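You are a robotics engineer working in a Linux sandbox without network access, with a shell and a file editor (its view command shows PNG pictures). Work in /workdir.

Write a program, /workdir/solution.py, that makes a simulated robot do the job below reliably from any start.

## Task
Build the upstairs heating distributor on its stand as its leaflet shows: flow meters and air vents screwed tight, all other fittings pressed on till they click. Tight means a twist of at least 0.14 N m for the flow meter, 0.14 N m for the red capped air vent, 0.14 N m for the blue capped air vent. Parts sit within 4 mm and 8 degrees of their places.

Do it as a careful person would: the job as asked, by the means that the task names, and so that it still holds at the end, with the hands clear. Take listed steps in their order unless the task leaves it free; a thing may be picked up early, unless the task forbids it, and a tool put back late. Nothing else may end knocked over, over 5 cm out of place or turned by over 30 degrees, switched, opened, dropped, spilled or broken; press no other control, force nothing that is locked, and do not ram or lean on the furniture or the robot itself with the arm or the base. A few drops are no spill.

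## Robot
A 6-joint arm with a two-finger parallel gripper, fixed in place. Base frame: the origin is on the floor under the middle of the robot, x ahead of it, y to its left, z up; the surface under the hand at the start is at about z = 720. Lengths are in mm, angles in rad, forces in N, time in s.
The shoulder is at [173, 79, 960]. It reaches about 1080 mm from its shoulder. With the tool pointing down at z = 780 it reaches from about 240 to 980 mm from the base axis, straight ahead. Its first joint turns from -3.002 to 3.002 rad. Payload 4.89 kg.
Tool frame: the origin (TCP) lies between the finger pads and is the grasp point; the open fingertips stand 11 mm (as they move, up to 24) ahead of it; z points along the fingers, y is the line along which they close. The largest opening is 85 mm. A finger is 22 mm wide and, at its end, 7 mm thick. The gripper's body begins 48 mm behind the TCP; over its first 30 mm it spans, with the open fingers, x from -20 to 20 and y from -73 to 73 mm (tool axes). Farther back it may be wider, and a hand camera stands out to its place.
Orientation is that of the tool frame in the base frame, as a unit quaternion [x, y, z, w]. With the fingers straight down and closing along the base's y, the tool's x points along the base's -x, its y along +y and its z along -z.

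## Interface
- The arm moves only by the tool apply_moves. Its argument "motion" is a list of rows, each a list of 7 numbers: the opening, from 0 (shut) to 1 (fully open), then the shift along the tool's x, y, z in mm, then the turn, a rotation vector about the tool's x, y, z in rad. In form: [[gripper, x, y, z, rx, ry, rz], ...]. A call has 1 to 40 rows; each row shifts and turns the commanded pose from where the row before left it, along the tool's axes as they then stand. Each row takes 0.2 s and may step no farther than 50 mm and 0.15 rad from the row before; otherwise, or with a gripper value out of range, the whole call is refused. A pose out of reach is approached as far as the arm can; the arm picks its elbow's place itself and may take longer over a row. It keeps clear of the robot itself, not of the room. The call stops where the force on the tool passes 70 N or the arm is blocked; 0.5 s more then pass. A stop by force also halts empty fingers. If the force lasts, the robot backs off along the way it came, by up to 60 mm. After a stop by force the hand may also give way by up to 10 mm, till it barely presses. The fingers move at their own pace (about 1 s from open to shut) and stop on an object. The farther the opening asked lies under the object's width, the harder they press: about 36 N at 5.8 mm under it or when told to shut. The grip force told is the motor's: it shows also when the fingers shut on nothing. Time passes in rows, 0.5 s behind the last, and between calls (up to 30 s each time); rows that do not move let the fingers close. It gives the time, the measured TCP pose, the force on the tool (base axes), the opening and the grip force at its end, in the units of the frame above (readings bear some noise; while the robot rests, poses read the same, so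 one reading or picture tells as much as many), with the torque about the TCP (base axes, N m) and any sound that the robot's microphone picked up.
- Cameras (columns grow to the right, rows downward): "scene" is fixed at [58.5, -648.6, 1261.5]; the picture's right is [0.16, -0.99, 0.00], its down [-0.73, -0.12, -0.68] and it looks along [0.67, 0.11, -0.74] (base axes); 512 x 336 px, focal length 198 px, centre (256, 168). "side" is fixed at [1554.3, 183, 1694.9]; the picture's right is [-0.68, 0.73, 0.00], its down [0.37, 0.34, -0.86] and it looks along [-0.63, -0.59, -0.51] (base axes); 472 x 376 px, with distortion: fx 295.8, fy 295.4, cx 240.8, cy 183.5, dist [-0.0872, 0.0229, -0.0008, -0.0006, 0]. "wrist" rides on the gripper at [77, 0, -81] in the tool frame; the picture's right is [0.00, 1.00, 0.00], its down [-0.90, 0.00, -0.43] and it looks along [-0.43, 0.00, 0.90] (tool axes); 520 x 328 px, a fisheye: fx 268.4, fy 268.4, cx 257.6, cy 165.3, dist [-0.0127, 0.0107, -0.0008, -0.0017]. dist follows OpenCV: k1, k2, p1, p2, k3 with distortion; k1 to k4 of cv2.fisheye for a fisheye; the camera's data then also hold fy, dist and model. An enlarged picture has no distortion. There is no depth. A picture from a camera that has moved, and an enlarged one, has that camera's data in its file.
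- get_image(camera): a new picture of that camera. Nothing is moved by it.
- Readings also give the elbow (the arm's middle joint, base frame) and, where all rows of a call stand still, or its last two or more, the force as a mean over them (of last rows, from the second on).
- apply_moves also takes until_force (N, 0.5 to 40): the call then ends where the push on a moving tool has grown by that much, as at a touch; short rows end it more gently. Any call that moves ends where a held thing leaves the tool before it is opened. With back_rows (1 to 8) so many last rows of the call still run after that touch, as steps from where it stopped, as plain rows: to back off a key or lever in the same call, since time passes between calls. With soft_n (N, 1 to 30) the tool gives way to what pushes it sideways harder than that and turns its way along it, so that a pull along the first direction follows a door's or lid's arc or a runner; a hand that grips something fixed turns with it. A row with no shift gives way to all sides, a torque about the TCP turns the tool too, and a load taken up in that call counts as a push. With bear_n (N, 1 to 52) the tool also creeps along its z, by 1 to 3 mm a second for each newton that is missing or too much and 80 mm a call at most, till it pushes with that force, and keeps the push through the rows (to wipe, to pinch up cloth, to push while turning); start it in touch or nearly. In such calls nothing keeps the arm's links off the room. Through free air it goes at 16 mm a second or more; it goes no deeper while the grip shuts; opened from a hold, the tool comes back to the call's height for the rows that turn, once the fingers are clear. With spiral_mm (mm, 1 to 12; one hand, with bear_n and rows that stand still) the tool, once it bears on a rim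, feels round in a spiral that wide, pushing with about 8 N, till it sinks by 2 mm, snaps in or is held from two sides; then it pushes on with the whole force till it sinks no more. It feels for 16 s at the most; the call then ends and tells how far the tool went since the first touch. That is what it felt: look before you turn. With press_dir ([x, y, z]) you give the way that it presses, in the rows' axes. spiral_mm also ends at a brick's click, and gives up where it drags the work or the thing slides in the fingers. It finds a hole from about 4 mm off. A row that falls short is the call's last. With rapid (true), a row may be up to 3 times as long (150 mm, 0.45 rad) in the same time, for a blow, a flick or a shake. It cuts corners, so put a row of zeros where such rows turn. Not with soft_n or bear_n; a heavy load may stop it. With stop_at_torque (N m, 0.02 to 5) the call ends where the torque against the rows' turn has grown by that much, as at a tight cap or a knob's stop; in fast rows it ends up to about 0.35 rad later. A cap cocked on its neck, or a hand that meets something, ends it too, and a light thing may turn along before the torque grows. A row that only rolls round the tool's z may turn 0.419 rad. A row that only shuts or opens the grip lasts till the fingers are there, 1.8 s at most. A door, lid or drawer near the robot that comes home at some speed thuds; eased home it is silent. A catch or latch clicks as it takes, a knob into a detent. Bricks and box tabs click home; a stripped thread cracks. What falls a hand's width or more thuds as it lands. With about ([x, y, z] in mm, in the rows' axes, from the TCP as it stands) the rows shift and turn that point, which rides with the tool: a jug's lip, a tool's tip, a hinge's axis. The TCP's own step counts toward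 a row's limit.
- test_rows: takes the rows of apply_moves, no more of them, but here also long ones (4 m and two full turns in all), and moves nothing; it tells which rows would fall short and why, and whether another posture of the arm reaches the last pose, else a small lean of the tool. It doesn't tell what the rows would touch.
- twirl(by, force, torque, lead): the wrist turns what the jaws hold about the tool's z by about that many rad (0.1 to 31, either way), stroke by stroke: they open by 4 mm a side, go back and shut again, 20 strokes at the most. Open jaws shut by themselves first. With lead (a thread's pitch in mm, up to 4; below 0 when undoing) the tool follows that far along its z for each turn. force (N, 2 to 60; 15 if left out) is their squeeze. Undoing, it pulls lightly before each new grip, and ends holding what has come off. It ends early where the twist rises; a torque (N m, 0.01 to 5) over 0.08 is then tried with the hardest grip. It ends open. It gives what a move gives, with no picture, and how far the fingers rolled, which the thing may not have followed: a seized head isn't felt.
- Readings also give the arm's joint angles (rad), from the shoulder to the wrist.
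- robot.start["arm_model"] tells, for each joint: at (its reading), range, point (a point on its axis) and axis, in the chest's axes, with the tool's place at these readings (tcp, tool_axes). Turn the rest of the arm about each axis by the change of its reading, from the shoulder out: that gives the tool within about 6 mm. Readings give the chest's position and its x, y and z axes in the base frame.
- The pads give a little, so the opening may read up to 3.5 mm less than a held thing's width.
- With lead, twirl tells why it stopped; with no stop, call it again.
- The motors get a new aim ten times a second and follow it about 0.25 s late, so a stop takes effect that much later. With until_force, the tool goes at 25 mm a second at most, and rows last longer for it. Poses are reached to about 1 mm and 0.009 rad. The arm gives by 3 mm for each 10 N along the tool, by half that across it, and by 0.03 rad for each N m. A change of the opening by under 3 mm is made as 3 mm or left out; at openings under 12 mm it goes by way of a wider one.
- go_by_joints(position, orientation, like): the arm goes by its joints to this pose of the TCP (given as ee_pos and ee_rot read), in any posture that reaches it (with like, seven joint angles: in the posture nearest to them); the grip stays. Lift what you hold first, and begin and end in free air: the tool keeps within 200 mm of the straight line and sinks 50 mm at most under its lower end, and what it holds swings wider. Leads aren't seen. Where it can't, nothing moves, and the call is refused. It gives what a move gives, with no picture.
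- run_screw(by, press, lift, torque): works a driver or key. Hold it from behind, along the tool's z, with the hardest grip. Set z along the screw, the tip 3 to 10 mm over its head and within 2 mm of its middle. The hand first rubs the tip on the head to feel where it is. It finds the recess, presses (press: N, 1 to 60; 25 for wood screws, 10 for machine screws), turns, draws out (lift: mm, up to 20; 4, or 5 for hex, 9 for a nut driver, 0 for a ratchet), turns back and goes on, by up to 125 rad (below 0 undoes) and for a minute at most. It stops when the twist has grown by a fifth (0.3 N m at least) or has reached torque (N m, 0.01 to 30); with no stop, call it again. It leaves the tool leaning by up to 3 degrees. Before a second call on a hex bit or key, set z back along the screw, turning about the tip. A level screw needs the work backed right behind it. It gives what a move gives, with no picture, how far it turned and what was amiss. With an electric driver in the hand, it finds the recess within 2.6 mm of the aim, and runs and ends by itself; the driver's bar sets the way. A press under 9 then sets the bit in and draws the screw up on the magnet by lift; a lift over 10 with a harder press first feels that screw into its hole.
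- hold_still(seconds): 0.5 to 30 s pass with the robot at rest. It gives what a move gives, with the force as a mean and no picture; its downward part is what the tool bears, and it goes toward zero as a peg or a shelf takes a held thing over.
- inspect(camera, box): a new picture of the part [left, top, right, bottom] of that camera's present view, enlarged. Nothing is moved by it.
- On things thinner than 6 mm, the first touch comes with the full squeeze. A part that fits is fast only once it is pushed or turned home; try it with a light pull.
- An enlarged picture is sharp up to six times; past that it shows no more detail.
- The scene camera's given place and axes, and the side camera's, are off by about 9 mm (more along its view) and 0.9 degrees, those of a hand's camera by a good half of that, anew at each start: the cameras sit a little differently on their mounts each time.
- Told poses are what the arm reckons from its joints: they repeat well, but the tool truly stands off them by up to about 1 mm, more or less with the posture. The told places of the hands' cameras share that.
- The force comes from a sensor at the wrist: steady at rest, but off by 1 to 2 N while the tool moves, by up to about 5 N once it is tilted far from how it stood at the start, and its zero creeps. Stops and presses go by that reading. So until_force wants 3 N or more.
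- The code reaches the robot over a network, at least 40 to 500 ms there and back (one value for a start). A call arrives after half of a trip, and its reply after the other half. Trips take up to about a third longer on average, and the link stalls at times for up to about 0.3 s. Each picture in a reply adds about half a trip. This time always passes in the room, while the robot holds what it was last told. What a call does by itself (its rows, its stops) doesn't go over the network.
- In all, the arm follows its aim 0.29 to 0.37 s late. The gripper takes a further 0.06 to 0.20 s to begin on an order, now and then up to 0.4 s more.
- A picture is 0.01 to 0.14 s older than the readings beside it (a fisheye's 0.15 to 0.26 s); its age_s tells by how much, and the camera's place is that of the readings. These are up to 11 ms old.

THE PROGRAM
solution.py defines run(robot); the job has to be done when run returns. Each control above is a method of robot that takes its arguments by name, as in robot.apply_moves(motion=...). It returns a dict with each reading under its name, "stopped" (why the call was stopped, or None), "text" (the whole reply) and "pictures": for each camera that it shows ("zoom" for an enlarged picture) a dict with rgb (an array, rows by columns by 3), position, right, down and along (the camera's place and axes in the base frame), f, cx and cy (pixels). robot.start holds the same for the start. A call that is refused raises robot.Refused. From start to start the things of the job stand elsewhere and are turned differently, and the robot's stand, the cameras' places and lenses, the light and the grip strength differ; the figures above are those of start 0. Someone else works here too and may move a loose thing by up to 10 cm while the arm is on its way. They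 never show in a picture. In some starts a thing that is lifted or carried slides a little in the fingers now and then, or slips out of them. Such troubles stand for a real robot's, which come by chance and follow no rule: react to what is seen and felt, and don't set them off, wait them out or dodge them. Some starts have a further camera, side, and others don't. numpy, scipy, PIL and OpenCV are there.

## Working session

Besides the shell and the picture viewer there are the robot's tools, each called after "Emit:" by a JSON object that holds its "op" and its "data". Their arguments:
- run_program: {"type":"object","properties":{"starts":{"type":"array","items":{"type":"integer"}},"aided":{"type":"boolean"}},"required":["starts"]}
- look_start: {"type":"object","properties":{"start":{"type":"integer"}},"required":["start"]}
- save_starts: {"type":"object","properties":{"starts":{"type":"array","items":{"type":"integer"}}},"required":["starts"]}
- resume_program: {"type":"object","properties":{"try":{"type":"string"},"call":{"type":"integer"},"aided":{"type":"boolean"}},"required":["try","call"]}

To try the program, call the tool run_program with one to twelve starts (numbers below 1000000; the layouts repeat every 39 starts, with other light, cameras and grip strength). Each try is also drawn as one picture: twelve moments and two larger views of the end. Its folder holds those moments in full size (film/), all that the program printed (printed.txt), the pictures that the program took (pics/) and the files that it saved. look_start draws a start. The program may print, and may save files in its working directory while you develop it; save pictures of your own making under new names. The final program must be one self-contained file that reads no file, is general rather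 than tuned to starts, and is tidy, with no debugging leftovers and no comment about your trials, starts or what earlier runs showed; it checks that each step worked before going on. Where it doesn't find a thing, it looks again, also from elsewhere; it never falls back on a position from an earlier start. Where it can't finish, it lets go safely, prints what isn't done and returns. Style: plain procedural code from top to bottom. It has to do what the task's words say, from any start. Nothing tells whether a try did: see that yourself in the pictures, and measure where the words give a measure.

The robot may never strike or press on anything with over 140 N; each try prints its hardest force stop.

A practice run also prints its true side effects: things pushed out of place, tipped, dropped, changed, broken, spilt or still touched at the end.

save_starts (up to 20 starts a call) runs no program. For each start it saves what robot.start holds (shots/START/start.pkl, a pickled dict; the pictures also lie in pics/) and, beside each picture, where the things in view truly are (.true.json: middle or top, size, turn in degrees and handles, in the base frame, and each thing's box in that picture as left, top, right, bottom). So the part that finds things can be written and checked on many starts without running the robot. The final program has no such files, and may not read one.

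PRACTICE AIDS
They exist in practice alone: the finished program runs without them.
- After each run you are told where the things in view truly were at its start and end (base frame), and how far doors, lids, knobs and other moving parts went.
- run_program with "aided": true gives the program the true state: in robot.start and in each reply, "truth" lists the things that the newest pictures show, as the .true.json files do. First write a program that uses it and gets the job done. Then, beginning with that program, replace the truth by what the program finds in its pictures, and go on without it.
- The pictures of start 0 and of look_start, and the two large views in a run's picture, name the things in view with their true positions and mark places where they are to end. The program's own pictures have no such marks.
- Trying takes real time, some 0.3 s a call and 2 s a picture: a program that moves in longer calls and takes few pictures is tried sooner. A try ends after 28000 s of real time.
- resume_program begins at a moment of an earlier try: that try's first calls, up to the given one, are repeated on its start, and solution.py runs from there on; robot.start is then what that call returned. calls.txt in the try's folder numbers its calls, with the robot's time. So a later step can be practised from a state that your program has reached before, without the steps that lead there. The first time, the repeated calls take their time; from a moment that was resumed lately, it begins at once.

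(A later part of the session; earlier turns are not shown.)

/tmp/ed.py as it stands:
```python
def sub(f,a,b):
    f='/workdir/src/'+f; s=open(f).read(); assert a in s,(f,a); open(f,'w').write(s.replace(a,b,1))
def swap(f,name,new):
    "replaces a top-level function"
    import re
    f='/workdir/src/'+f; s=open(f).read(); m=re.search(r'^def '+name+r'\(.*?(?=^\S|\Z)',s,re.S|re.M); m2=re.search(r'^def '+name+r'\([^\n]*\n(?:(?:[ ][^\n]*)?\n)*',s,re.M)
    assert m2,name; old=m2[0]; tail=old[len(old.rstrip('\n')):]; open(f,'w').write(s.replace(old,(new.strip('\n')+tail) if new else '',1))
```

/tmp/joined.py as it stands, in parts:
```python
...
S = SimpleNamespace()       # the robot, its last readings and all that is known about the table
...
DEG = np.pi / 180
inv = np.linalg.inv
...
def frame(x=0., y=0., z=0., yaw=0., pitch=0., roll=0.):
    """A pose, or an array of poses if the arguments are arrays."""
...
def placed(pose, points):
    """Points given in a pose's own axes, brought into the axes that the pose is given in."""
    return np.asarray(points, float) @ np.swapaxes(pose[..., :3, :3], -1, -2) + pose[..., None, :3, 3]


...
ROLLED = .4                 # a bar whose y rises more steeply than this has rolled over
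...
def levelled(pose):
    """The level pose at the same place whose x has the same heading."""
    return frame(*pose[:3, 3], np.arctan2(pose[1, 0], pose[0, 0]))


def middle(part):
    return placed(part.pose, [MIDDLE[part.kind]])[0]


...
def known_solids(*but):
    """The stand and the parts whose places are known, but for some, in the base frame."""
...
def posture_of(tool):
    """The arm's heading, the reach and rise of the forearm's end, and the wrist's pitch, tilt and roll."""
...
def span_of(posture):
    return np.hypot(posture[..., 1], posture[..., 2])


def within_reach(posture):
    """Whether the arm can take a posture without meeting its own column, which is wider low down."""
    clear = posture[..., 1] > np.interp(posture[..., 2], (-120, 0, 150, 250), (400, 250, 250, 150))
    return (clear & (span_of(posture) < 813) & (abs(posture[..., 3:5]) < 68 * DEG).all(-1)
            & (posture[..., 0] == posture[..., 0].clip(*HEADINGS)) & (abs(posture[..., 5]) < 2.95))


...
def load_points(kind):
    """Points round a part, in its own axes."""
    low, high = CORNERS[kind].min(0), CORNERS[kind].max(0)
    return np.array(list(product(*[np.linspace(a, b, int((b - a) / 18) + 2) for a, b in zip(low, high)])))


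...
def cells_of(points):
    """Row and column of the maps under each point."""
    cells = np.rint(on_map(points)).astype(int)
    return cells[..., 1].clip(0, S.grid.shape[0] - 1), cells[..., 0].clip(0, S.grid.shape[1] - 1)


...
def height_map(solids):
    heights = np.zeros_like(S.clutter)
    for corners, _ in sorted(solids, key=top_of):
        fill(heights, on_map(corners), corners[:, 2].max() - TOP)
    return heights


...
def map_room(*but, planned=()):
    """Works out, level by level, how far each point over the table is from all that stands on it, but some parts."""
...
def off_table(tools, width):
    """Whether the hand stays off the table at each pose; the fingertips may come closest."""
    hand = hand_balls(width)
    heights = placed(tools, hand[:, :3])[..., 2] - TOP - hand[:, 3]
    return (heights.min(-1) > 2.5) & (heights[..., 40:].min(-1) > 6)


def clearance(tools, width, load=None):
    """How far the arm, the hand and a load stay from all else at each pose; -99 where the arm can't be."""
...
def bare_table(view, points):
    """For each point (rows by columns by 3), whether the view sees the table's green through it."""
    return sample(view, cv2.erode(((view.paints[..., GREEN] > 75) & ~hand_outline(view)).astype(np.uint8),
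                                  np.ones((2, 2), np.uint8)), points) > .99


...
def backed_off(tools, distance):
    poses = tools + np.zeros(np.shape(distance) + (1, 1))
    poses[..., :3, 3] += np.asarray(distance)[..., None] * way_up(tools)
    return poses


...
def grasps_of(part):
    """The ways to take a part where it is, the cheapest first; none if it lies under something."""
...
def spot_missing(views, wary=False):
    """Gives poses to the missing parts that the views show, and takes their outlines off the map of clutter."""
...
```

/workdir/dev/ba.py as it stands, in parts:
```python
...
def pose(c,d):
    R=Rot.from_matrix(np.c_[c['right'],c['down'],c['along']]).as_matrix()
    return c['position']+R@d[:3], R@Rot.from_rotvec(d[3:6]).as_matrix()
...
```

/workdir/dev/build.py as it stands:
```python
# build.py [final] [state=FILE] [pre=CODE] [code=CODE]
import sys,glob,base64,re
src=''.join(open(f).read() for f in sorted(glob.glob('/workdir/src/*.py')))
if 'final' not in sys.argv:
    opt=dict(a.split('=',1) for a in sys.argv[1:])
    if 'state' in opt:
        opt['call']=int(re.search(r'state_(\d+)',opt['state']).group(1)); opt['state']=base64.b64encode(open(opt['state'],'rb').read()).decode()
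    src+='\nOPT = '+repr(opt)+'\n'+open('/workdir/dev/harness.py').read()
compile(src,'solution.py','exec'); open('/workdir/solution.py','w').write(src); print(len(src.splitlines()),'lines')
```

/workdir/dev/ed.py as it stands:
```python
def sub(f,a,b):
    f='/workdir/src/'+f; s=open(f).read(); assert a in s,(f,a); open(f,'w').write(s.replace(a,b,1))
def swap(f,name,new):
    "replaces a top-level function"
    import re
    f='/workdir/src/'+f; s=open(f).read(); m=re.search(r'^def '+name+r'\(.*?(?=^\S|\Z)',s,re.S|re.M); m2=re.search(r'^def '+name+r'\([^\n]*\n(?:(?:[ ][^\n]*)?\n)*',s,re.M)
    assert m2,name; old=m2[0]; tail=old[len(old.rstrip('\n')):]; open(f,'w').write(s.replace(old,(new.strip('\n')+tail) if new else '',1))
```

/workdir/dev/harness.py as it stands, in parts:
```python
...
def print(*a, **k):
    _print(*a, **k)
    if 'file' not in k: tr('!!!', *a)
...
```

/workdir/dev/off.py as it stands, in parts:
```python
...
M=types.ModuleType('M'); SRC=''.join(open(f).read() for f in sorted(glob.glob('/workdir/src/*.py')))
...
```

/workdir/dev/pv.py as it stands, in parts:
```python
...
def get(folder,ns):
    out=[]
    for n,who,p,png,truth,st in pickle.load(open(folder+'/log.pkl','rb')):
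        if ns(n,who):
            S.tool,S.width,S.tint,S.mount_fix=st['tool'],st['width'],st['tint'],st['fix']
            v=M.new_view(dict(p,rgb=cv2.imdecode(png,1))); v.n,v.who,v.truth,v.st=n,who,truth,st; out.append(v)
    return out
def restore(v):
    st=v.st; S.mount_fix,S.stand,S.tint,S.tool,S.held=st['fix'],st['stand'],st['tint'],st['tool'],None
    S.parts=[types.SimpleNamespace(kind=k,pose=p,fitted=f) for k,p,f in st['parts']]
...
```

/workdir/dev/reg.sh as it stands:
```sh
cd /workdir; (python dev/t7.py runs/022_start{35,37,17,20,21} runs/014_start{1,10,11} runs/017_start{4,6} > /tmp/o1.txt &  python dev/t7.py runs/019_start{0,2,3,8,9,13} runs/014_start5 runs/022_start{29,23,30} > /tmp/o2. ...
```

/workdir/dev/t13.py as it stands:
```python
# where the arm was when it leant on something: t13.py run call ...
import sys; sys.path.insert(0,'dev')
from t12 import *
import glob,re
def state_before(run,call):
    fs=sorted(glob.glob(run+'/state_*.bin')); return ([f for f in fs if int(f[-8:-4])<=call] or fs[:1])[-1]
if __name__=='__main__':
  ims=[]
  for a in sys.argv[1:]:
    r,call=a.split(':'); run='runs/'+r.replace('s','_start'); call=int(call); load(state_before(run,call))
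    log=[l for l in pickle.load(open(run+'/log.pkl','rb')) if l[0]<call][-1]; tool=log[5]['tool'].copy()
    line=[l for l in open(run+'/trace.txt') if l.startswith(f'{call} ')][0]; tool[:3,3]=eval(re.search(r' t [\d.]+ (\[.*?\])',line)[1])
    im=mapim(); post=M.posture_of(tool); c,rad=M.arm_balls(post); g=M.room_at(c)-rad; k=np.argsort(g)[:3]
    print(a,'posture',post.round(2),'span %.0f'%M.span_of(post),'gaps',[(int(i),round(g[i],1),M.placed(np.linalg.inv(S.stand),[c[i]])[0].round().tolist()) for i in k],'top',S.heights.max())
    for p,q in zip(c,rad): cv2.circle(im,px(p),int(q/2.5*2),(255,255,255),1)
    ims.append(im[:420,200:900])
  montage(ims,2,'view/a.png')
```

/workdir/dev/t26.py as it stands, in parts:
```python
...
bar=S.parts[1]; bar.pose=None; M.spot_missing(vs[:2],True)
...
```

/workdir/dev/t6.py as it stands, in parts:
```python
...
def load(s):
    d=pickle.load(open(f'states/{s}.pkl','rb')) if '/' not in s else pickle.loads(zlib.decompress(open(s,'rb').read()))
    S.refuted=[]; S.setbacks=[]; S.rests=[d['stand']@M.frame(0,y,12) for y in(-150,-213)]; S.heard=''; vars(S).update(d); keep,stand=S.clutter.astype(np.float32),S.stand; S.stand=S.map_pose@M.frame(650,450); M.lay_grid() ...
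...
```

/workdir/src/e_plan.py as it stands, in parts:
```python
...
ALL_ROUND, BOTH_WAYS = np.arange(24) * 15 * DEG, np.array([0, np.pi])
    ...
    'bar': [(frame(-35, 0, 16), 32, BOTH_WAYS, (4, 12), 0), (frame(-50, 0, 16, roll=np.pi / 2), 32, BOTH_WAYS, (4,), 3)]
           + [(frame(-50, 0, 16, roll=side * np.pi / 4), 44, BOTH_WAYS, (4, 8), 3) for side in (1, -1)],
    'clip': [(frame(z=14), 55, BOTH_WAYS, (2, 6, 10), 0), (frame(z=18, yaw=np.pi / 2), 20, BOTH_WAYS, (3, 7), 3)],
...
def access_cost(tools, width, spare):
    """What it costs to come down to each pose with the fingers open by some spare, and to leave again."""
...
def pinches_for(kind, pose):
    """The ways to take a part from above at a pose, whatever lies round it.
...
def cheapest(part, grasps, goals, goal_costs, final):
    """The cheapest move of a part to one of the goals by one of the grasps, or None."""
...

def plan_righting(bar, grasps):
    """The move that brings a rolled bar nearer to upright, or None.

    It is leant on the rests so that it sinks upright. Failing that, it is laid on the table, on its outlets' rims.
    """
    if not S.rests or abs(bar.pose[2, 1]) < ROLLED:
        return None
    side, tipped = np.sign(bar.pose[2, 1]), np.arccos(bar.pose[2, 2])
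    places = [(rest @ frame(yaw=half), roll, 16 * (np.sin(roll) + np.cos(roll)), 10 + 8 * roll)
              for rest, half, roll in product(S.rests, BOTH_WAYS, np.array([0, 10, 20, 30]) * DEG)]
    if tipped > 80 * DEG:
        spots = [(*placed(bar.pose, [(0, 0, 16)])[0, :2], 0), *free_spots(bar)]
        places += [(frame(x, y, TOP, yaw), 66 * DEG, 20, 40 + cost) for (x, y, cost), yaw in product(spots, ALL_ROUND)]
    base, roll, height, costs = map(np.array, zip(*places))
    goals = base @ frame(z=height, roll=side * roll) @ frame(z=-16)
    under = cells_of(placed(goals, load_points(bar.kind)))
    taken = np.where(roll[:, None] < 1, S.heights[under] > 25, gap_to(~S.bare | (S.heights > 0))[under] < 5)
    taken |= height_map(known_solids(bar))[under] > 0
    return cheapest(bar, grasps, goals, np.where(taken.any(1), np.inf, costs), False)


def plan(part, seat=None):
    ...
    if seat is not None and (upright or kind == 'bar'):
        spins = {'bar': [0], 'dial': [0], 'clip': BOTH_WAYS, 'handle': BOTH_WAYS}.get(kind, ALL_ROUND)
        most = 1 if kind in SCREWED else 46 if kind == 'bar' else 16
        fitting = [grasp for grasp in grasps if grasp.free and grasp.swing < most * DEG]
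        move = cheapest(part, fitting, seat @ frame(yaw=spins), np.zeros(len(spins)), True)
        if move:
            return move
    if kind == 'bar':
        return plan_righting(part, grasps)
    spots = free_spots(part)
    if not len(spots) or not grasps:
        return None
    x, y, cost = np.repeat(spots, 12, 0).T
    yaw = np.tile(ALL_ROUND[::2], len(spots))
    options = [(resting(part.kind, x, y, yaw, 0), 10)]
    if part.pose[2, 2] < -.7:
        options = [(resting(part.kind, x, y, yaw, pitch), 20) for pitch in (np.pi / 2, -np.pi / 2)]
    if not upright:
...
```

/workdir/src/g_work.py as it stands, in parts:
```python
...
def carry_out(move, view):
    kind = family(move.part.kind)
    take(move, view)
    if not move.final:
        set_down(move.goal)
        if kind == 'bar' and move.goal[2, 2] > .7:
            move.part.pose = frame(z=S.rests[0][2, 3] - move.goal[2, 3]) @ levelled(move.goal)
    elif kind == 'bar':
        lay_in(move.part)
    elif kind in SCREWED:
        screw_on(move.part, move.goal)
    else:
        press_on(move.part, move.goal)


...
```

View /workdir/view/a.png

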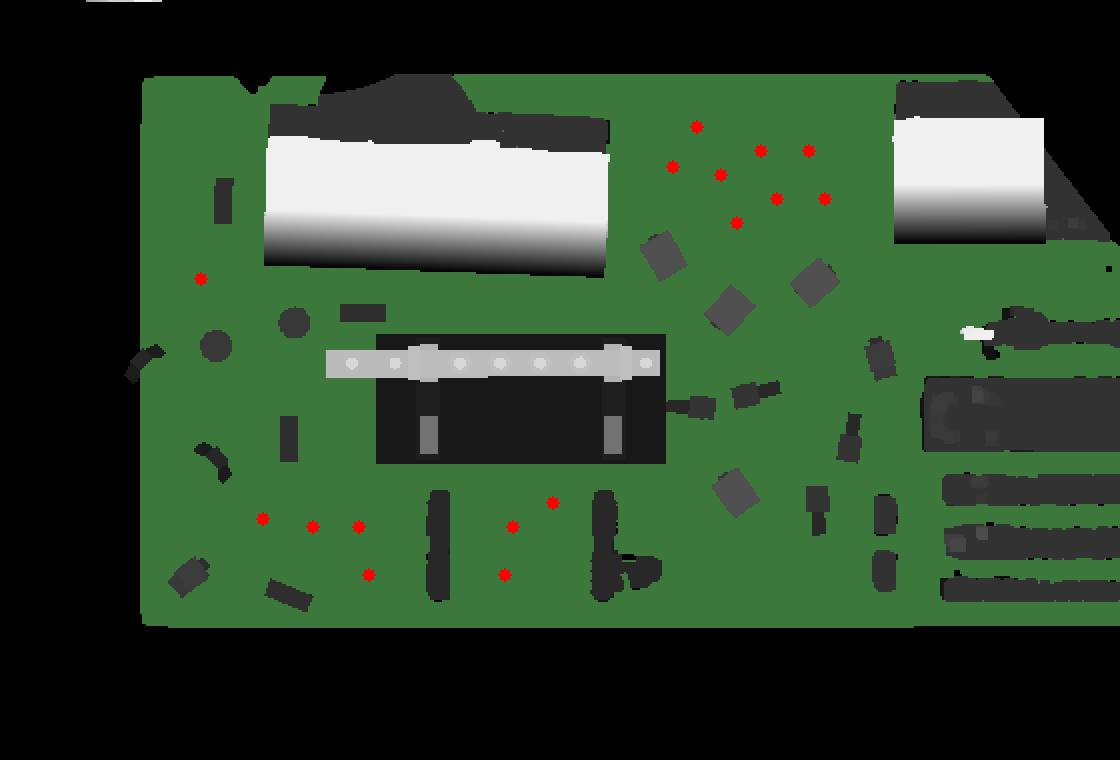

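```bash
cd /workdir && python - <<'E'
import sys; sys.path.insert(0,'dev')
from ed import *
swap('e_plan.py','plan_righting','''
def plan_righting(bar, grasps):
    """The move that brings a rolled bar nearer to upright, or None.

    It is put on the rests so that it sinks upright. Failing that, it is leant on their stops, to be taken anew.
    """
    side, taken, goals, costs = np.sign(bar.pose[2, 1]), height_map(known_solids(bar)) > 0, [], []
    for rest, half, roll in product(S.rests, BOTH_WAYS, np.array([0, 10, 20, 30, 60]) * DEG):
        leant, height = roll > 45 * DEG, 16 * (np.sin(roll) + np.cos(roll))
        goal = rest @ frame(yaw=half) @ frame(0, -15 * side * leant, height, roll=side * roll) @ frame(z=-16)
        under = cells_of(placed(goal, load_points(bar.kind)))
        if not taken[under].any() and S.clutter[under].max() <= 25:
            across = np.array([goal @ grasp.pose for grasp in pinches_for(bar.kind, goal) if grasp.width > 32] or [goal])
            goals.append(goal)
            costs.append(10 + 8 * roll + (15 + min(access_cost(across, 44, 9).min(), 40) if leant else 0))
    return cheapest(bar, grasps, np.reshape(goals, (-1, 4, 4)), np.array(costs), False)
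''')
sub('e_plan.py',"""        return plan_righting(part, grasps)
""","""        return plan_righting(part, grasps) if abs(part.pose[2, 1]) > ROLLED else None
""")
sub('g_work.py',"""        if kind == 'bar' and move.goal[2, 2] > .7:
            move.part.pose = frame(z=S.rests[0][2, 3] - move.goal[2, 3]) @ levelled(move.goal)
""","""        if kind == 'bar':       # it rolls as it is let go
            move.part.pose, move.part.last_seen = None, middle(move.part)
""")
E
python dev/t26.py | sed 's/np.float64//g'
```

```text
8 [(32, 7, (-0.96)), (32, 8, (-0.93)), (32, 9, (-0.89)), (32, 12, (-0.85))]
  -> ((41.9), False, 32, array([  -0., -151.,   26.]), array([180.,   0., -60.]), (-0.87), array(28.5)) 0.4
-150 90
2 [(32, 3, (-1.0))]
  -> ((36.9), False, 32, array([  -0., -151.,   26.]), array([ 0.,  0., 60.]), (-0.87), array(28.)) 0.1
6 [(44, 5, (-0.97)), (44, 6, (-0.97)), (32, 10, (-0.87))]
  -> ((16.8), False, 44, array([  -0., -210.,   15.]), array([-0.,  0., 10.]), (-0.82), array(12.5)) 0.2
-150 -90
2 [(32, 3, (-1.0))]
  -> ((37.6), False, 32, array([  -0., -151.,   26.]), array([180.,   0., -60.]), (-0.87), array(28.5)) 0.1
6 [(44, 5, (-0.97)), (44, 6, (-0.97)), (32, 10, (-0.87))]
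  -> ((17.0), False, 44, array([  -0., -210.,   15.]), array([180.,   0., -10.]), (-0.82), array(27.)) 0.2
-213 90
2 [(32, 3, (-1.0))]
  -> ((36.9), False, 32, array([  -0., -151.,   26.]), array([ 0.,  0., 60.]), (-0.87), array(28.)) 0.1
6 [(44, 5, (-0.97)), (44, 6, (-0.97)), (32, 10, (-0.87))]
  -> ((16.8), False, 44, array([  -0., -210.,   15.]), array([-0.,  0., 10.]), (-0.82), array(12.5)) 0.2
-213 -90
2 [(32, 3, (-1.0))]
  -> ((37.6), False, 32, array([  -0., -151.,   26.]), array([180.,   0., -60.]), (-0.87), array(28.5)) 0.2
6 [(44, 5, (-0.97)), (44, 6, (-0.97)), (32, 10, (-0.87))]
  -> ((17.0), False, 44, array([  -0., -210.,   15.]), array([180.,   0., -10.]), (-0.82), array(27.)) 0.2
-110 -113
6 [(44, 7, (-0.93)), (44, 8, (-0.93)), (32, 12, (-0.92))]
  -> ((46.2), False, 32, array([  -0., -151.,   26.]), array([180.,   0., -60.]), (-0.87), array(28.5)) 0.2
6 [(44, 5, (-0.97)), (44, 6, (-0.97)), (32, 10, (-0.87))]
  -> ((17.0), False, 44, array([  -0., -210.,   15.]), array([180.,   0., -10.]), (-0.82), array(27.)) 0.2
-150 113
6 [(32, 7, (-0.92)), (44, 7, (-0.93)), (44, 8, (-0.93))]
  -> ((41.3), False, 32, array([  -0., -151.,   26.]), array([ 0.,  0., 60.]), (-0.87), array(28.)) 0.2
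6 [(44, 5, (-0.97)), (44, 6, (-0.97)), (32, 10, (-0.87))]
  -> ((16.8), False, 44, array([  -0., -210.,   15.]), array([-0.,  0., 10.]), (-0.82), array(12.5)) 0.2
```

```bash
cd /workdir && python dev/build.py state=runs/031_start83/state_0077.bin "code=S.parts[1].pose=None; S.parts[1].last_seen=S.tool[:3,3]; S.robot.n=87; fill_seat(SEATS[1])"
```

```text
1863 lines
```

Emit:
{"op": "resume_program", "data": {"try": "runs/031_start83", "call": 87, "aided": true}}

```text
start 83: the program ran to its end; ended at 520 s after 128 calls; force stops 0; side effects: none; picture: runs/033_start83/film.png
truly, at the start (base frame, mm): flow bar middle [747.0, -371.0, 750.0], turned 45.0 degrees; return bar middle [792.0, -415.0, 750.0], turned 45.0 degrees; saddle clip middle [634.0, -621.0, 731.0], turned 113.0 degrees; saddle clip middle [228.0, -330.0, 731.0], turned -141.0 degrees; saddle clip middle [450.0, -303.0, 731.0], turned -46.0 degrees; saddle clip middle [496.0, -481.0, 731.0], turned -135.0 degrees; flow meter middle [868.0, -27.0, 733.0], turned 59.0 degrees; flow meter middle [1027.0, -77.0, 733.0], turned -43.0 degrees; flow meter middle [823.0, -98.0, 733.0], turned -137.0 degrees; flow meter middle [990.0, 17.0, 733.0], turned 126.0 degrees; red capped air vent middle [947.0, 114.0, 735.0], turned 150.0 degrees; blue capped air vent middle [529.0, -689.0, 735.0], turned 88.0 degrees; valve actuator middle [566.0, -193.0, 740.0], turned -147.0 degrees; valve actuator middle [935.0, -133.0, 740.0], turned 170.0 degrees; valve actuator middle [823.0, 125.0, 740.0], turned 84.0 degrees; valve actuator middle [663.0, 13.0, 740.0], turned 166.0 degrees
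truly, at the end (base frame, mm): flow bar middle [608.0, -233.0, 800.0], turned 45.0 degrees; return bar middle [809.0, -335.0, 754.0], turned -135.0 degrees; saddle clip middle [634.0, -621.0, 731.0], turned 113.0 degrees; saddle clip middle [228.0, -330.0, 731.0], turned -141.0 degrees; saddle clip middle [450.0, -303.0, 731.0], turned -46.0 degrees; saddle clip middle [496.0, -481.0, 731.0], turned -135.0 degrees; flow meter middle [868.0, -27.0, 733.0], turned 59.0 degrees; flow meter middle [1027.0, -77.0, 733.0], turned -43.0 degrees; flow meter middle [823.0, -98.0, 733.0], turned -137.0 degrees; flow meter middle [990.0, 17.0, 733.0], turned 126.0 degrees; red capped air vent middle [947.0, 114.0, 735.0], turned 150.0 degrees; blue capped air vent middle [529.0, -689.0, 735.0], turned 88.0 degrees; valve actuator middle [772.0, 23.0, 740.0], turned -5.0 degrees; valve actuator middle [935.0, -133.0, 740.0], turned 170.0 degrees; valve actuator middle [823.0, 125.0, 740.0], turned 84.0 degrees; valve actuator middle [663.0, 13.0, 740.0], turned 166.0 degrees
filled 1 t 520.2 cpu 32 wall 245
```

```bash
cd /workdir && grep -v "look_at" runs/033_start83/trace.txt | cut -c1-200 | head -70
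```

```text
=== checkpoint 87 return bar cpu 1 wall 1
!!! search return bar (array([-33.9, -92. ,  25.5]), 'return bar: truth-belief [ 4.9 -2.2 -2.5] yaw 45.0 vs 135 tilt 67 vs 63')
   recheck True return bar: truth-belief [ 5.3 -2.2 -2.5] yaw 45.0 vs 135 tilt 67 vs 63
--- move return bar to spot cost 41.6 w 32 16 swing 0 from [-34.2 -91.6  25.5] to [  -0.  -151.1   25.9]
94 take/travel 2  t 222.7 [713.2, -361.6, 819.3] F [0.0, 0.5, 1.1] T [-0.12, -0.02, 0.01] w 48.4
95 take/picture picture 
96 take/sweep 1  t 224.6 [710.2, -359.9, 808.8] F [0.3, -0.5, 1.8] T [0.03, -0.02, -0.02] w 48.4
97 take/lower 9 {'until_force': 7} t 227.8 [700.8, -350.0, 761.1] F [-1.6, -0.1, 1.6] T [-0.03, -0.27, -0.06] w 48.4
   above 0.4
98 take/grip 1  t 229.8 [701.2, -350.4, 761.8] F [0.7, -0.3, 3.1] T [0.06, 0.05, -0.01] w 32.0
99 take/back_off 5  t 231.6 [712.5, -361.9, 818.4] F [-0.8, 0.7, -6.9] T [-0.25, -0.04, 0.0] w 32.0
100 set_down/bring/travel 32  t 239.3 [791.9, -299.3, 810.6] F [0.7, 0.5, -6.4] T [0.12, 0.05, -0.03] w 32.0
101 set_down/lower 14 {'until_force': 4} t 243.2 [808.3, -315.5, 770.6] F [1.4, 0.1, -6.0] T [0.05, 0.09, -0.04] w 32.0 STOP
   above -1.5
102 set_down/let_go/grip 1  t 244.4 [808.5, -315.5, 770.3] F [1.1, 0.1, 0.5] T [0.0, 0.16, -0.03] w 41.6
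103 set_down/let_go/back_off 5  t 246.2 [786.6, -294.4, 822.5] F [1.3, 0.3, -0.2] T [-0.06, 0.14, -0.08] w 41.6
!!! search return bar (array([  33.7, -173. ,   37.9]), 'return bar: truth-belief [-2.3  2.5 -3.9] yaw -135.0 vs -45 tilt 66 vs 64')
   recheck True return bar: truth-belief [-1.9  3.6 -3.9] yaw -135.0 vs -45 tilt 66 vs 64
--- move return bar to spot cost 42.2 w 32 16 swing 0 from [  32.7 -173.5   37.9] to [  -0.  -151.1   25.9]
110 take/travel 2  t 262.3 [791.4, -300.8, 827.3] F [1.0, -1.5, -0.6] T [0.15, 0.08, 0.05] w 48.4
111 take/picture picture 
112 take/sweep 1  t 264.1 [794.4, -304.0, 817.8] F [1.2, -0.1, 0.4] T [0.02, 0.18, -0.04] w 48.4
113 take/lower 9 {'until_force': 7} t 267.2 [810.0, -319.4, 772.8] F [0.6, 0.6, 0.7] T [-0.06, 0.1, -0.03] w 48.4
   above 0.1
114 take/grip 1  t 269.4 [809.8, -319.2, 772.7] F [0.8, 3.2, 0.7] T [0.02, 0.23, -0.05] w 32.0
115 take/back_off 5  t 271.2 [792.0, -301.2, 826.6] F [0.9, -0.8, -7.3] T [0.25, 0.04, 0.0] w 32.0
116 set_down/bring/travel 1  t 272.4 [792.2, -298.8, 809.3] F [1.6, 0.5, -6.1] T [0.15, 0.19, -0.09] w 32.0
117 set_down/lower 14 {'until_force': 4} t 275.8 [807.9, -313.8, 772.7] F [0.5, 0.8, -5.7] T [0.11, 0.02, -0.07] w 32.0 STOP
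   above 2.2
118 set_down/let_go/grip 1  t 277.0 [807.7, -314.2, 772.9] F [1.3, 0.4, 0.9] T [-0.01, 0.21, -0.08] w 41.6
119 set_down/let_go/back_off 5  t 278.7 [786.2, -293.3, 823.9] F [1.4, -0.1, -1.1] T [-0.06, 0.11, -0.07] w 41.6
!!! search return bar (array([  35.2, -171.8,   34.8]), 'return bar: truth-belief [-1.5  2.6 -0.8] yaw -135.0 vs -45 tilt 68 vs 66')
   recheck True return bar: truth-belief [-2.2  4.4 -0.8] yaw -135.0 vs -45 tilt 68 vs 66
--- move return bar to spot cost 41.8 w 32 16 swing 0 from [  34.5 -173.6   34.8] to [  -0.  -151.1   25.9]
126 take/travel 2  t 302.0 [794.3, -302.1, 824.7] F [-0.2, -0.1, 1.2] T [0.06, 0.02, 0.02] w 48.0
127 take/picture picture 
128 take/sweep 1  t 304.7 [797.4, -302.8, 816.0] F [0.6, -0.4, 0.2] T [0.05, 0.07, 0.0] w 48.0
129 take/lower 9 {'until_force': 7} t 307.9 [811.7, -317.9, 770.9] F [0.9, 0.3, 1.1] T [0.0, 0.17, -0.04] w 48.0
   above 0.6
130 take/grip 1  t 310.1 [811.5, -317.6, 770.9] F [1.6, 0.8, 0.6] T [-0.12, 0.25, -0.07] w 32.0
131 take/back_off 5  t 311.9 [794.1, -300.0, 824.1] F [2.0, -0.1, -7.2] T [0.15, 0.19, -0.07] w 32.0
132 set_down/bring/travel 1  t 313.1 [791.7, -298.5, 810.8] F [1.1, -0.2, -6.5] T [0.22, 0.1, -0.03] w 32.0
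133 set_down/lower 14 {'until_force': 4} t 317.1 [808.7, -314.7, 770.5] F [0.8, -0.7, -5.0] T [-0.01, 0.2, 0.1] w 32.0 STOP
   above -0.9
134 set_down/let_go/grip 1  t 318.2 [808.8, -314.7, 770.7] F [0.4, 1.0, -0.2] T [-0.12, 0.03, -0.05] w 41.6
135 set_down/let_go/back_off 5  t 320.0 [787.5, -294.0, 821.8] F [1.9, -0.7, 0.3] T [0.09, 0.23, -0.05] w 41.6
!!! search return bar (array([  35.7, -171.6,   34.3]), 'return bar: truth-belief [-1.7  2.1 -0.3] yaw -135.0 vs -45 tilt 68 vs 66')
   recheck True return bar: truth-belief [-2.3  4.2 -0.3] yaw -135.0 vs -45 tilt 68 vs 66
--- move return bar to spot cost 41.7 w 32 16 swing 0 from [  34.7 -173.5   34.3] to [  -0.  -151.1   25.9]
142 take/travel 2  t 342.0 [794.7, -300.3, 824.0] F [1.1, 0.2, 1.4] T [0.03, 0.19, -0.04] w 48.4
143 take/picture picture 
144 take/sweep 1  t 343.8 [797.7, -303.4, 816.5] F [0.1, 0.6, 0.9] T [-0.05, 0.05, -0.01] w 48.4
145 take/lower 9 {'until_force': 7} t 347.0 [812.0, -317.4, 770.4] F [1.1, 0.0, 0.1] T [-0.01, 0.15, -0.02] w 48.4
   above 0.0
146 take/grip 1  t 349.4 [811.9, -317.4, 770.4] F [-1.4, 0.1, 0.6] T [0.05, 0.25, -0.03] w 32.0
147 take/back_off 5  t 351.3 [794.9, -300.7, 825.0] F [0.5, 0.4, -6.0] T [0.1, 0.03, -0.04] w 32.0
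148 set_down/bring/travel 1  t 352.5 [793.0, -299.0, 809.5] F [0.3, 0.0, -5.8] T [0.22, 0.04, 0.0] w 32.0
149 set_down/lower 14 {'until_force': 4} t 356.4 [809.8, -315.1, 770.2] F [0.7, -0.6, -4.6] T [0.23, -0.09, -0.05] w 32.0 STOP
   above -1.0
150 set_down/let_go/grip 1  t 357.5 [809.8, -315.1, 770.4] F [0.2, 0.0, 0.9] T [0.04, 0.07, 0.01] w 41.6
151 set_down/let_go/back_off 5  t 359.3 [788.1, -293.9, 821.9] F [1.7, 0.5, -0.1] T [-0.07, 0.18, -0.11] w 41.6
!!! search return bar (array([  35.9, -172.2,   34.7]), 'return bar: truth-belief [-2.2  2.4 -0.7] yaw -135.0 vs -45 tilt 67 vs 65')
   recheck True return bar: truth-belief [-3.   4.2 -0.7] yaw -135.0 vs -45 tilt 67 vs 65
--- move return bar to spot cost 41.8 w 32 16 swing 0 from [  35.1 -174.    34.7] to [  -0.  -151.1   25.9]
158 take/travel 2  t 382.2 [795.0, -300.2, 824.7] F [0.3, 0.6, 0.8] T [-0.05, 0.08, -0.01] w 48.0
159 take/picture picture 
160 take/sweep 1  t 384.0 [797.7, -303.2, 817.0] F [1.1, 0.5, 0.8] T [-0.04, 0.18, -0.04] w 48.0
161 take/lower 9 {'until_force': 7} t 387.2 [812.8, -318.7, 771.0] F [0.6, 1.1, 1.2] T [-0.1, 0.12, -0.05] w 48.0
   above 0.2
162 take/grip 1  t 389.4 [812.4, -318.2, 770.5] F [1.2, 0.7, 0.6] T [-0.06, 0.2, -0.04] w 32.0
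```

```bash
cd /workdir && cat > dev/t28.py <<'E'
import sys; sys.path.insert(0,'dev')
from t13 import *
from pv import get,restore
load(state_before('runs/031_start83',80)); vs=get('runs/033_start83',lambda n,w:n<110 and 'look' in w); bar=S.parts[1]
def clear(v):
    bare = M.bare_table(v, S.grid) & S.table & (S.clutter < 70); S.clutter[bare], S.bare[bare] = 0, True
restore(vs[0]); bar=S.parts[1]
for k in (0,3):
    bar.pose=None
    for v in vs[k:k+2]: clear(v)
    M.spot_missing(vs[k:k+2],True); clear(vs[k+2])
M.map_room(bar); q=np.linalg.inv(S.stand)@bar.pose; print(q[:3,3],Rot.from_matrix(q[:3,:3]).as_euler('ZYX',degrees=True))
for g in M.pinches_for(bar.kind,bar.pose):
    if g.width>32:
        T=bar.pose@g.pose; P=M.posture_of(T); print(g.width,T[2,2].round(2),M.span_of(P).round(),M.within_reach(P),M.off_table(T,53),M.clearance(T,44),M.clearance(T,53),[M.clearance(M.backed_off(T,h),53) for h in (15,35,60)],M.span_of(M.posture_of(M.backed_off(T,60))))
print([(g.width,round(g.cost)) for g in M.grasps_of(bar)])
E
python dev/t28.py | sed 's/np.float64//g; s/array//g'
```

```text
[  -0.22 -153.03   28.33] [179.91   0.01 -64.47]
44 -0.94 803.0 True True -2.0 -2.0 [(-6.23), (-99.), (-99.)] 829.04147721282
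44 -0.94 802.0 True True 4.0 4.0 [(-6.), (-99.), (-99.)] 827.2039057208949
44 -0.94 803.0 True True -2.0 -2.0 [(-6.23), (-99.), (-99.)] 829.04147721282
44 -0.94 802.0 True True 4.0 4.0 [(-6.), (-99.), (-99.)] 827.2039057208949
[(32, 8), (32, 8)]
```

```bash
cd /workdir && python - <<'E'
import sys; sys.path.insert(0,'dev')
from ed import *
sub('e_plan.py',"[(frame(-50, 0, 16, roll=side * np.pi / 4), 44, BOTH_WAYS, (4, 8), 3) for side in (1, -1)]","[(frame(-50, 0, 16, roll=roll * DEG), 44, BOTH_WAYS, (4, 8), 3) for roll in (45, -45, 55, -55)]")
sub('e_plan.py',"[0, 10, 20, 30, 60]","[0, 10, 20, 30, 55]")
sub('e_plan.py',"-15 * side * leant","-20 * side * leant")
E
python dev/t26.py | sed 's/np.float64//g' | head -12; python dev/build.py state=runs/031_start83/state_0077.bin "code=S.parts[1].pose=None; S.parts[1].last_seen=S.tool[:3,3]; S.robot.n=87; persist(lambda: advance(SEATS[1]), lambda: is_filled(SEATS[1]), 8)"
```

```text
10 [(32, 7, (-0.96)), (32, 8, (-0.93)), (44, 9, (-0.99)), (32, 9, (-0.89)), (32, 12, (-0.85))]
  -> ((22.5), False, 44, array([   0., -208.,   17.]), array([180.,   0., -20.]), (-0.82), array(27.5)) 0.5
-150 90
4 [(32, 3, (-1.0)), (44, 44, (-0.82))]
  -> ((36.3), False, 32, array([  -0., -220.,   25.]), array([-0.,  0., 55.]), (-0.82), array(28.5)) 0.2
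6 [(44, 3, (-1.0)), (44, 4, (-1.0)), (32, 12, (-0.82))]
  -> ((16.4), False, 44, array([   0., -208.,   17.]), array([-0.,  0., 20.]), (-0.82), array(15.5)) 0.2
-150 -90
4 [(32, 3, (-1.0)), (44, 44, (-0.82))]
  -> ((36.9), False, 32, array([   0., -157.,   25.]), array([180.,   0., -55.]), (-0.82), array(10.)) 0.2
10 [(44, 3, (-1.0)), (44, 4, (-0.98)), (44, 4, (-1.0)), (44, 5, (-0.98)), (32, 12, (-0.82))]
  -> ((15.8), False, 44, array([  -0., -210.,   15.]), array([180.,   0., -10.]), (-0.82), array(27.)) 0.2
1863 lines
```

Emit:
{"op": "resume_program", "data": {"try": "runs/031_start83", "call": 87, "aided": true}}

```text
start 83: the program ran to its end; ended at 313 s after 51 calls; force stops 0; side effects: none; picture: runs/034_start83/film.png
truly, at the start (base frame, mm): flow bar middle [747.0, -371.0, 750.0], turned 45.0 degrees; return bar middle [792.0, -415.0, 750.0], turned 45.0 degrees; saddle clip middle [634.0, -621.0, 731.0], turned 113.0 degrees; saddle clip middle [228.0, -330.0, 731.0], turned -141.0 degrees; saddle clip middle [450.0, -303.0, 731.0], turned -46.0 degrees; saddle clip middle [496.0, -481.0, 731.0], turned -135.0 degrees; flow meter middle [868.0, -27.0, 733.0], turned 59.0 degrees; flow meter middle [1027.0, -77.0, 733.0], turned -43.0 degrees; flow meter middle [823.0, -98.0, 733.0], turned -137.0 degrees; flow meter middle [990.0, 17.0, 733.0], turned 126.0 degrees; red capped air vent middle [947.0, 114.0, 735.0], turned 150.0 degrees; blue capped air vent middle [529.0, -689.0, 735.0], turned 88.0 degrees; valve actuator middle [566.0, -193.0, 740.0], turned -147.0 degrees; valve actuator middle [935.0, -133.0, 740.0], turned 170.0 degrees; valve actuator middle [823.0, 125.0, 740.0], turned 84.0 degrees; valve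 actuator middle [663.0, 13.0, 740.0], turned 166.0 degrees
truly, at the end (base frame, mm): flow bar middle [608.0, -233.0, 800.0], turned 45.0 degrees; return bar middle [709.0, -332.0, 743.0], turned 45.0 degrees; saddle clip middle [634.0, -621.0, 731.0], turned 113.0 degrees; saddle clip middle [228.0, -330.0, 731.0], turned -141.0 degrees; saddle clip middle [450.0, -303.0, 731.0], turned -46.0 degrees; saddle clip middle [496.0, -481.0, 731.0], turned -135.0 degrees; flow meter middle [868.0, -27.0, 733.0], turned 59.0 degrees; flow meter middle [1027.0, -77.0, 733.0], turned -43.0 degrees; flow meter middle [823.0, -98.0, 733.0], turned -137.0 degrees; flow meter middle [990.0, 17.0, 733.0], turned 126.0 degrees; red capped air vent middle [947.0, 114.0, 735.0], turned 150.0 degrees; blue capped air vent middle [529.0, -689.0, 735.0], turned 88.0 degrees; valve actuator middle [772.0, 23.0, 740.0], turned -5.0 degrees; valve actuator middle [935.0, -133.0, 740.0], turned 170.0 degrees; valve actuator middle [823.0, 125.0, 740.0], turned 84.0 degrees; valve actuator middle [663.0, 13.0, 740.0], turned 166.0 degrees
Setback: the return bar left the fingers.
Setback: the fingers did not shut on the return bar as they should.
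Setback: the return bar left the fingers.
Setback: the return bar left the fingers.
filled 1 t 312.6 cpu 15 wall 111
```

```bash
cd /workdir && grep -v "look_at\|sweep\|picture\|take/travel" runs/034_start83/trace.txt | cut -c1-170 | head -60
```

```text
!!! search return bar (array([-34. , -92.4,  24.9]), 'return bar: truth-belief [ 4.6 -1.8 -1.9] yaw 45.0 vs 135 tilt 67 vs 64')
   recheck True return bar: truth-belief [ 4.6 -1.8 -1.9] yaw 45.0 vs 135 tilt 67 vs 64
--- move return bar to spot cost 22.6 w 44 16 swing 0 from [-34.  -92.4  24.9] to [   0.  -207.5   17.5]
97 take/lower 9 {'until_force': 7} t 227.7 [694.8, -344.6, 760.1] F [-0.4, 0.0, 1.2] T [0.02, -0.03, 0.03] w 60.4
   above -0.4
98 take/grip 1  t 229.7 [695.6, -345.4, 762.2] F [0.6, -2.1, 5.0] T [0.09, 0.14, -0.2] w 40.8
99 take/back_off 5  t 231.2 [690.1, -339.0, 804.3] F [-0.1, 0.1, -0.4] T [-0.02, -0.02, 0.0] w 36.4 stopped in row 5: the held thing left the tool; the commanded pose is 
!!! Setback: the return bar left the fingers.
100 recover/back_off 5  t 232.9 [683.2, -332.2, 863.5] F [0.0, 0.8, 0.3] T [-0.12, -0.01, -0.01] w 36.4
!!! search return bar (array([-33.9, -91. ,  24.2]), 'return bar: truth-belief [ 5.6 -2.9 -1.2] yaw 45.0 vs 135 tilt 67 vs 64')
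   recheck True return bar: truth-belief [ 4.3 -2.6 -1.2] yaw 45.0 vs 135 tilt 67 vs 64
--- move return bar to spot cost 22.7 w 44 16 swing 0 from [-33.2 -92.1  24.2] to [   0.  -207.5   17.5]
110 take/lower 9 {'until_force': 7} t 255.6 [694.4, -342.1, 763.3] F [0.5, -0.1, 1.4] T [0.02, 0.08, 0.01] w 60.4
   above 0.7
111 take/grip 1  t 257.4 [696.9, -344.1, 765.9] F [5.7, -4.5, 5.3] T [0.09, 0.01, -0.01] w 39.2
112 take/grip 1  t 259.2 [696.8, -344.2, 765.9] F [0.6, -0.1, 0.8] T [0.02, 0.11, -0.02] w 60.4
!!! Setback: the fingers did not shut on the return bar as they should.
113 recover/back_off 5  t 261.0 [688.5, -335.3, 822.0] F [0.6, 0.1, 0.5] T [0.0, 0.09, -0.02] w 60.4
!!! search return bar (array([-34.2, -91.8,  25.6]), 'return bar: truth-belief [ 5.1 -2.1 -2.6] yaw 45.0 vs 135 tilt 67 vs 62')
   recheck True return bar: truth-belief [ 4.8 -2.5 -2.6] yaw 45.0 vs 135 tilt 67 vs 62
--- move return bar to spot cost 25.4 w 44 16 swing 0 from [-33.6 -91.8  25.6] to [   0.  -207.5   17.5]
123 take/lower 9 {'until_force': 7} t 280.9 [694.3, -343.0, 759.5] F [0.5, 0.0, 0.9] T [0.01, 0.07, 0.0] w 60.4
   above -0.5
124 take/grip 1  t 283.0 [696.2, -344.9, 763.2] F [5.2, -2.7, 5.2] T [-0.15, -0.01, -0.09] w 39.6
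125 take/back_off 5  t 284.5 [691.5, -341.7, 776.8] F [0.3, 0.2, 0.3] T [-0.03, 0.04, 0.0] w 36.0 stopped in row 5: the held thing left the tool; the commanded pose is no
!!! Setback: the return bar left the fingers.
126 recover/back_off 5  t 286.3 [687.3, -337.0, 837.3] F [0.3, 0.2, 1.0] T [-0.03, 0.05, 0.0] w 36.0
!!! search return bar (array([-34. , -91.5,  24.3]), 'return bar: truth-belief [ 5.3 -2.5 -1.3] yaw 45.0 vs 135 tilt 67 vs 65')
   recheck True return bar: truth-belief [ 4.7 -2.4 -1.3] yaw 45.0 vs 135 tilt 67 vs 65
--- move return bar to spot cost 25.9 w 44 16 swing 0 from [-33.6 -91.9  24.3] to [   0.  -207.5   17.5]
136 take/lower 9 {'until_force': 7} t 309.0 [695.5, -342.4, 760.7] F [0.9, 1.0, 1.2] T [-0.13, 0.13, -0.02] w 60.4
   above 0.3
137 take/grip 1  t 311.1 [696.3, -343.3, 763.7] F [2.7, -2.4, 5.5] T [0.09, 0.06, 0.02] w 40.4
138 take/back_off 5  t 312.6 [689.8, -337.0, 799.8] F [0.4, -0.4, -0.1] T [0.05, 0.05, -0.01] w 36.0 stopped in row 5: the held thing left the tool; the commanded pose is
!!! Setback: the return bar left the fingers.
!!! filled 1 t 312.6 cpu 15 wall 111
```

```bash
cd /workdir && python - <<'E'
import sys; sys.path.insert(0,'dev')
from ed import *
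sub('e_plan.py',"44, BOTH_WAYS, (4, 8), 3)","42, BOTH_WAYS, (10, 14), 3)")
sub('e_plan.py',"access_cost(across, 44, 9)","access_cost(across, 42, 9)")
E
python dev/t26.py | sed 's/np.float64//g' | head -8; python dev/build.py state=runs/031_start83/state_0077.bin "code=S.parts[1].pose=None; S.parts[1].last_seen=S.tool[:3,3]; S.robot.n=87; persist(lambda: advance(SEATS[1]), lambda: is_filled(SEATS[1]), 8)"
```

```text
8 [(32, 7, (-0.96)), (32, 8, (-0.93)), (32, 9, (-0.89)), (32, 12, (-0.85))]
  -> ((41.1), False, 32, array([   0., -157.,   25.]), array([180.,   0., -55.]), (-0.82), array(10.)) 0.4
-150 90
2 [(32, 3, (-1.0))]
  -> ((36.3), False, 32, array([  -0., -220.,   25.]), array([-0.,  0., 55.]), (-0.82), array(28.5)) 0.2
6 [(42, 3, (-1.0)), (42, 4, (-1.0)), (32, 12, (-0.82))]
  -> ((16.4), False, 42, array([   0., -208.,   17.]), array([-0.,  0., 20.]), (-0.82), array(12.)) 0.2
-150 -90
1863 lines
```

Emit:
{"op": "resume_program", "data": {"try": "runs/031_start83", "call": 87, "aided": true}}

```text
start 83: the program ran to its end; ended at 358 s after 65 calls; force stops 0; side effects: none; picture: runs/035_start83/film.png
truly, at the start (base frame, mm): flow bar middle [747.0, -371.0, 750.0], turned 45.0 degrees; return bar middle [792.0, -415.0, 750.0], turned 45.0 degrees; saddle clip middle [634.0, -621.0, 731.0], turned 113.0 degrees; saddle clip middle [228.0, -330.0, 731.0], turned -141.0 degrees; saddle clip middle [450.0, -303.0, 731.0], turned -46.0 degrees; saddle clip middle [496.0, -481.0, 731.0], turned -135.0 degrees; flow meter middle [868.0, -27.0, 733.0], turned 59.0 degrees; flow meter middle [1027.0, -77.0, 733.0], turned -43.0 degrees; flow meter middle [823.0, -98.0, 733.0], turned -137.0 degrees; flow meter middle [990.0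, 17.0, 733.0], turned 126.0 degrees; red capped air vent middle [947.0, 114.0, 735.0], turned 150.0 degrees; blue capped air vent middle [529.0, -689.0, 735.0], turned 88.0 degrees; valve actuator middle [566.0, -193.0, 740.0], turned -147.0 degrees; valve actuator middle [935.0, -133.0, 740.0], turned 170.0 degrees; valve actuator middle [823.0, 125.0, 740.0], turned 84.0 degrees; valve actuator middle [663.0, 13.0, 740.0], turned 166.0 degrees
truly, at the end (base frame, mm): flow bar middle [608.0, -233.0, 800.0], turned 45.0 degrees; return bar middle [673.0, -296.0, 767.0], turned 45.0 degrees; saddle clip middle [634.0, -621.0, 731.0], turned 113.0 degrees; saddle clip middle [228.0, -330.0, 731.0], turned -141.0 degrees; saddle clip middle [450.0, -303.0, 731.0], turned -46.0 degrees; saddle clip middle [496.0, -481.0, 731.0], turned -135.0 degrees; flow meter middle [868.0, -27.0, 733.0], turned 59.0 degrees; flow meter middle [1027.0, -77.0, 733.0], turned -43.0 degrees; flow meter middle [823.0, -98.0, 733.0], turned -137.0 degrees; flow meter middle [990.0, 17.0, 733.0], turned 126.0 degrees; red capped air vent middle [947.0, 114.0, 735.0], turned 150.0 degrees; blue capped air vent middle [529.0, -689.0, 735.0], turned 88.0 degrees; valve actuator middle [772.0, 23.0, 740.0], turned -5.0 degrees; valve actuator middle [935.0, -133.0, 740.0], turned 170.0 degrees; valve actuator middle [823.0, 125.0, 740.0], turned 84.0 degrees; valve actuator middle [663.0, 13.0, 740.0], turned 166.0 degrees
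Setback: the fingers did not shut on the return bar as they should.
filled 2 t 357.7 cpu 16 wall 136
```

```bash
cd /workdir && grep -v "look_at\|sweep\|picture\|take/travel" runs/035_start83/trace.txt | cut -c1-170 | head -60
```

```text
!!! search return bar (array([-33.9, -91.5,  25.9]), 'return bar: truth-belief [ 5.2 -2.5 -2.9] yaw 45.0 vs 135 tilt 67 vs 62')
   recheck True return bar: truth-belief [ 5.2 -2.5 -2.9] yaw 45.0 vs 135 tilt 67 vs 62
--- move return bar to spot cost 41.1 w 32 16 swing 0 from [-34.  -91.5  25.9] to [   0.  -156.9   25.1]
97 take/lower 9 {'until_force': 7} t 227.7 [701.0, -349.3, 760.7] F [-1.1, -0.1, 1.6] T [-0.03, -0.19, -0.05] w 48.4
   above -0.1
98 take/grip 1  t 229.9 [701.4, -349.8, 761.6] F [3.1, -2.4, 1.9] T [-0.16, 0.05, -0.03] w 32.0
99 take/back_off 5  t 231.7 [712.9, -361.9, 817.8] F [-1.0, 0.5, -6.8] T [-0.23, -0.07, -0.04] w 32.0
100 set_down/bring/travel 32  t 239.1 [791.1, -299.3, 808.2] F [1.2, -0.4, -5.8] T [0.3, 0.18, -0.02] w 32.0
101 set_down/lower 14 {'until_force': 4} t 243.0 [810.1, -318.3, 770.4] F [0.8, -0.3, -5.4] T [-0.03, 0.17, 0.03] w 32.0 STOP
   above -0.7
102 set_down/let_go/grip 1  t 244.2 [810.5, -318.6, 770.1] F [0.7, 0.3, 0.6] T [-0.01, 0.1, -0.04] w 42.4
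103 set_down/let_go/back_off 5  t 246.0 [785.7, -294.4, 818.5] F [1.4, -0.3, -0.4] T [0.0, 0.14, -0.07] w 42.8
!!! search return bar (array([  31.7, -174.9,   38.2]), 'return bar: truth-belief [-1.1  3.2 -3.2] yaw -135.0 vs -45 tilt 59 vs 62')
   recheck True return bar: truth-belief [-0.9  3.2 -3.2] yaw -135.0 vs -45 tilt 59 vs 62
--- move return bar to spot cost 16.8 w 42 16 swing 0 from [  31.6 -174.7   38.2] to [   0.  -207.5   17.5]
113 take/lower 9 {'until_force': 7} t 266.9 [817.6, -327.6, 764.0] F [0.5, 0.6, 1.2] T [-0.1, 0.06, 0.02] w 58.4
   above 0.4
114 take/grip 1  t 268.3 [817.6, -327.8, 764.2] F [1.3, 0.6, 1.4] T [-0.16, 0.1, 0.03] w 44.8
115 take/grip 1  t 269.7 [817.6, -327.8, 764.2] F [0.8, 1.3, 1.0] T [-0.18, 0.1, 0.03] w 58.0
!!! Setback: the fingers did not shut on the return bar as they should.
116 recover/back_off 5  t 271.4 [822.7, -332.5, 823.6] F [0.0, 0.6, 0.7] T [-0.09, -0.02, 0.0] w 58.0
!!! search return bar (array([  32.7, -173.7,   36.1]), 'return bar: truth-belief [-1.   1.7 -1.1] yaw -135.0 vs -45 tilt 60 vs 60')
   recheck True return bar: truth-belief [-2.1  1.3 -1.1] yaw -135.0 vs -45 tilt 60 vs 60
--- move return bar to spot cost 16.6 w 42 16 swing 0 from [  33.8 -174.2   36.1] to [   0.  -207.5   17.5]
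126 take/lower 9 {'until_force': 7} t 294.8 [818.5, -324.9, 761.5] F [-0.4, 0.3, 1.7] T [-0.07, -0.08, -0.01] w 58.0
   above 0.1
127 take/grip 1  t 296.3 [818.6, -325.0, 761.7] F [0.7, -0.1, 1.5] T [-0.05, -0.01, 0.03] w 44.0
128 take/back_off 5  t 298.2 [822.6, -329.9, 820.2] F [0.1, 0.4, -6.8] T [0.05, -0.11, -0.01] w 44.0
129 set_down/bring/travel 6  t 300.4 [828.5, -333.4, 796.7] F [1.5, 0.5, -6.5] T [0.12, 0.11, -0.1] w 44.0
130 set_down/lower 14 {'until_force': 4} t 304.3 [847.0, -352.4, 759.1] F [1.3, -0.6, -5.4] T [0.0, 0.18, -0.01] w 44.0 STOP
   above -0.9
131 set_down/let_go/grip 1  t 305.7 [847.0, -352.1, 758.8] F [0.7, 1.4, -0.6] T [0.05, 0.16, -0.07] w 54.8
132 set_down/let_go/back_off 5  t 307.4 [822.8, -327.8, 807.5] F [1.0, -0.4, 0.0] T [0.04, 0.1, -0.03] w 54.4
!!! search return bar (array([  33.7, -209.5,   36.4]), 'return bar: truth-belief [ 0.   0.4 -6.4] yaw -136.0 vs -136 tilt 0 vs 0')
   recheck True return bar: truth-belief [ 0.5  0.3 -6.4] yaw -136.0 vs -136 tilt 0 vs 0
--- move return bar final cost 0.5 w 32 16 swing 0 from [  33.4 -209.1   36.4] to [  0.  -45.   29.5]
142 take/lower 9 {'until_force': 7} t 325.8 [836.1, -364.8, 760.9] F [-0.2, 0.6, 1.5] T [-0.08, -0.03, 0.02] w 48.4
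   above 0.2
143 take/grip 1  t 327.8 [836.0, -364.7, 761.1] F [-1.1, 1.3, 2.1] T [-0.05, -0.19, 0.08] w 32.0
144 take/back_off 5  t 329.7 [836.5, -364.5, 820.2] F [0.3, 0.3, -6.3] T [-0.01, 0.0, -0.02] w 32.0
145 lay_in/bring/travel 27  t 336.1 [670.1, -298.1, 822.5] F [0.9, 0.5, -5.4] T [-0.12, 0.17, 0.0] w 32.0
146 feel_along/hop_down/lower 19 {'until_force': 10} t 340.5 [670.6, -298.1, 777.8] F [-0.7, 0.8, -4.0] T [-0.24, -0.11, 0.01] w 32.0 STOP
   above 0.4
147 lay_in/let_go/grip 1  t 341.7 [670.7, -298.1, 777.9] F [-0.8, 1.1, 1.5] T [-0.16, -0.12, 0.0] w 42.4
148 lay_in/let_go/back_off 5  t 343.5 [670.6, -297.6, 838.1] F [0.3, 0.2, -0.2] T [-0.02, 0.05, 0.0] w 42.4
   bar True [ -0.1 -44.9  29.5] return bar: truth-belief [ 2.2  0.6 -4.6] yaw 45.0 vs 45 tilt 0 vs 0
!!! filled 2 t 357.7 cpu 16 wall 136
```

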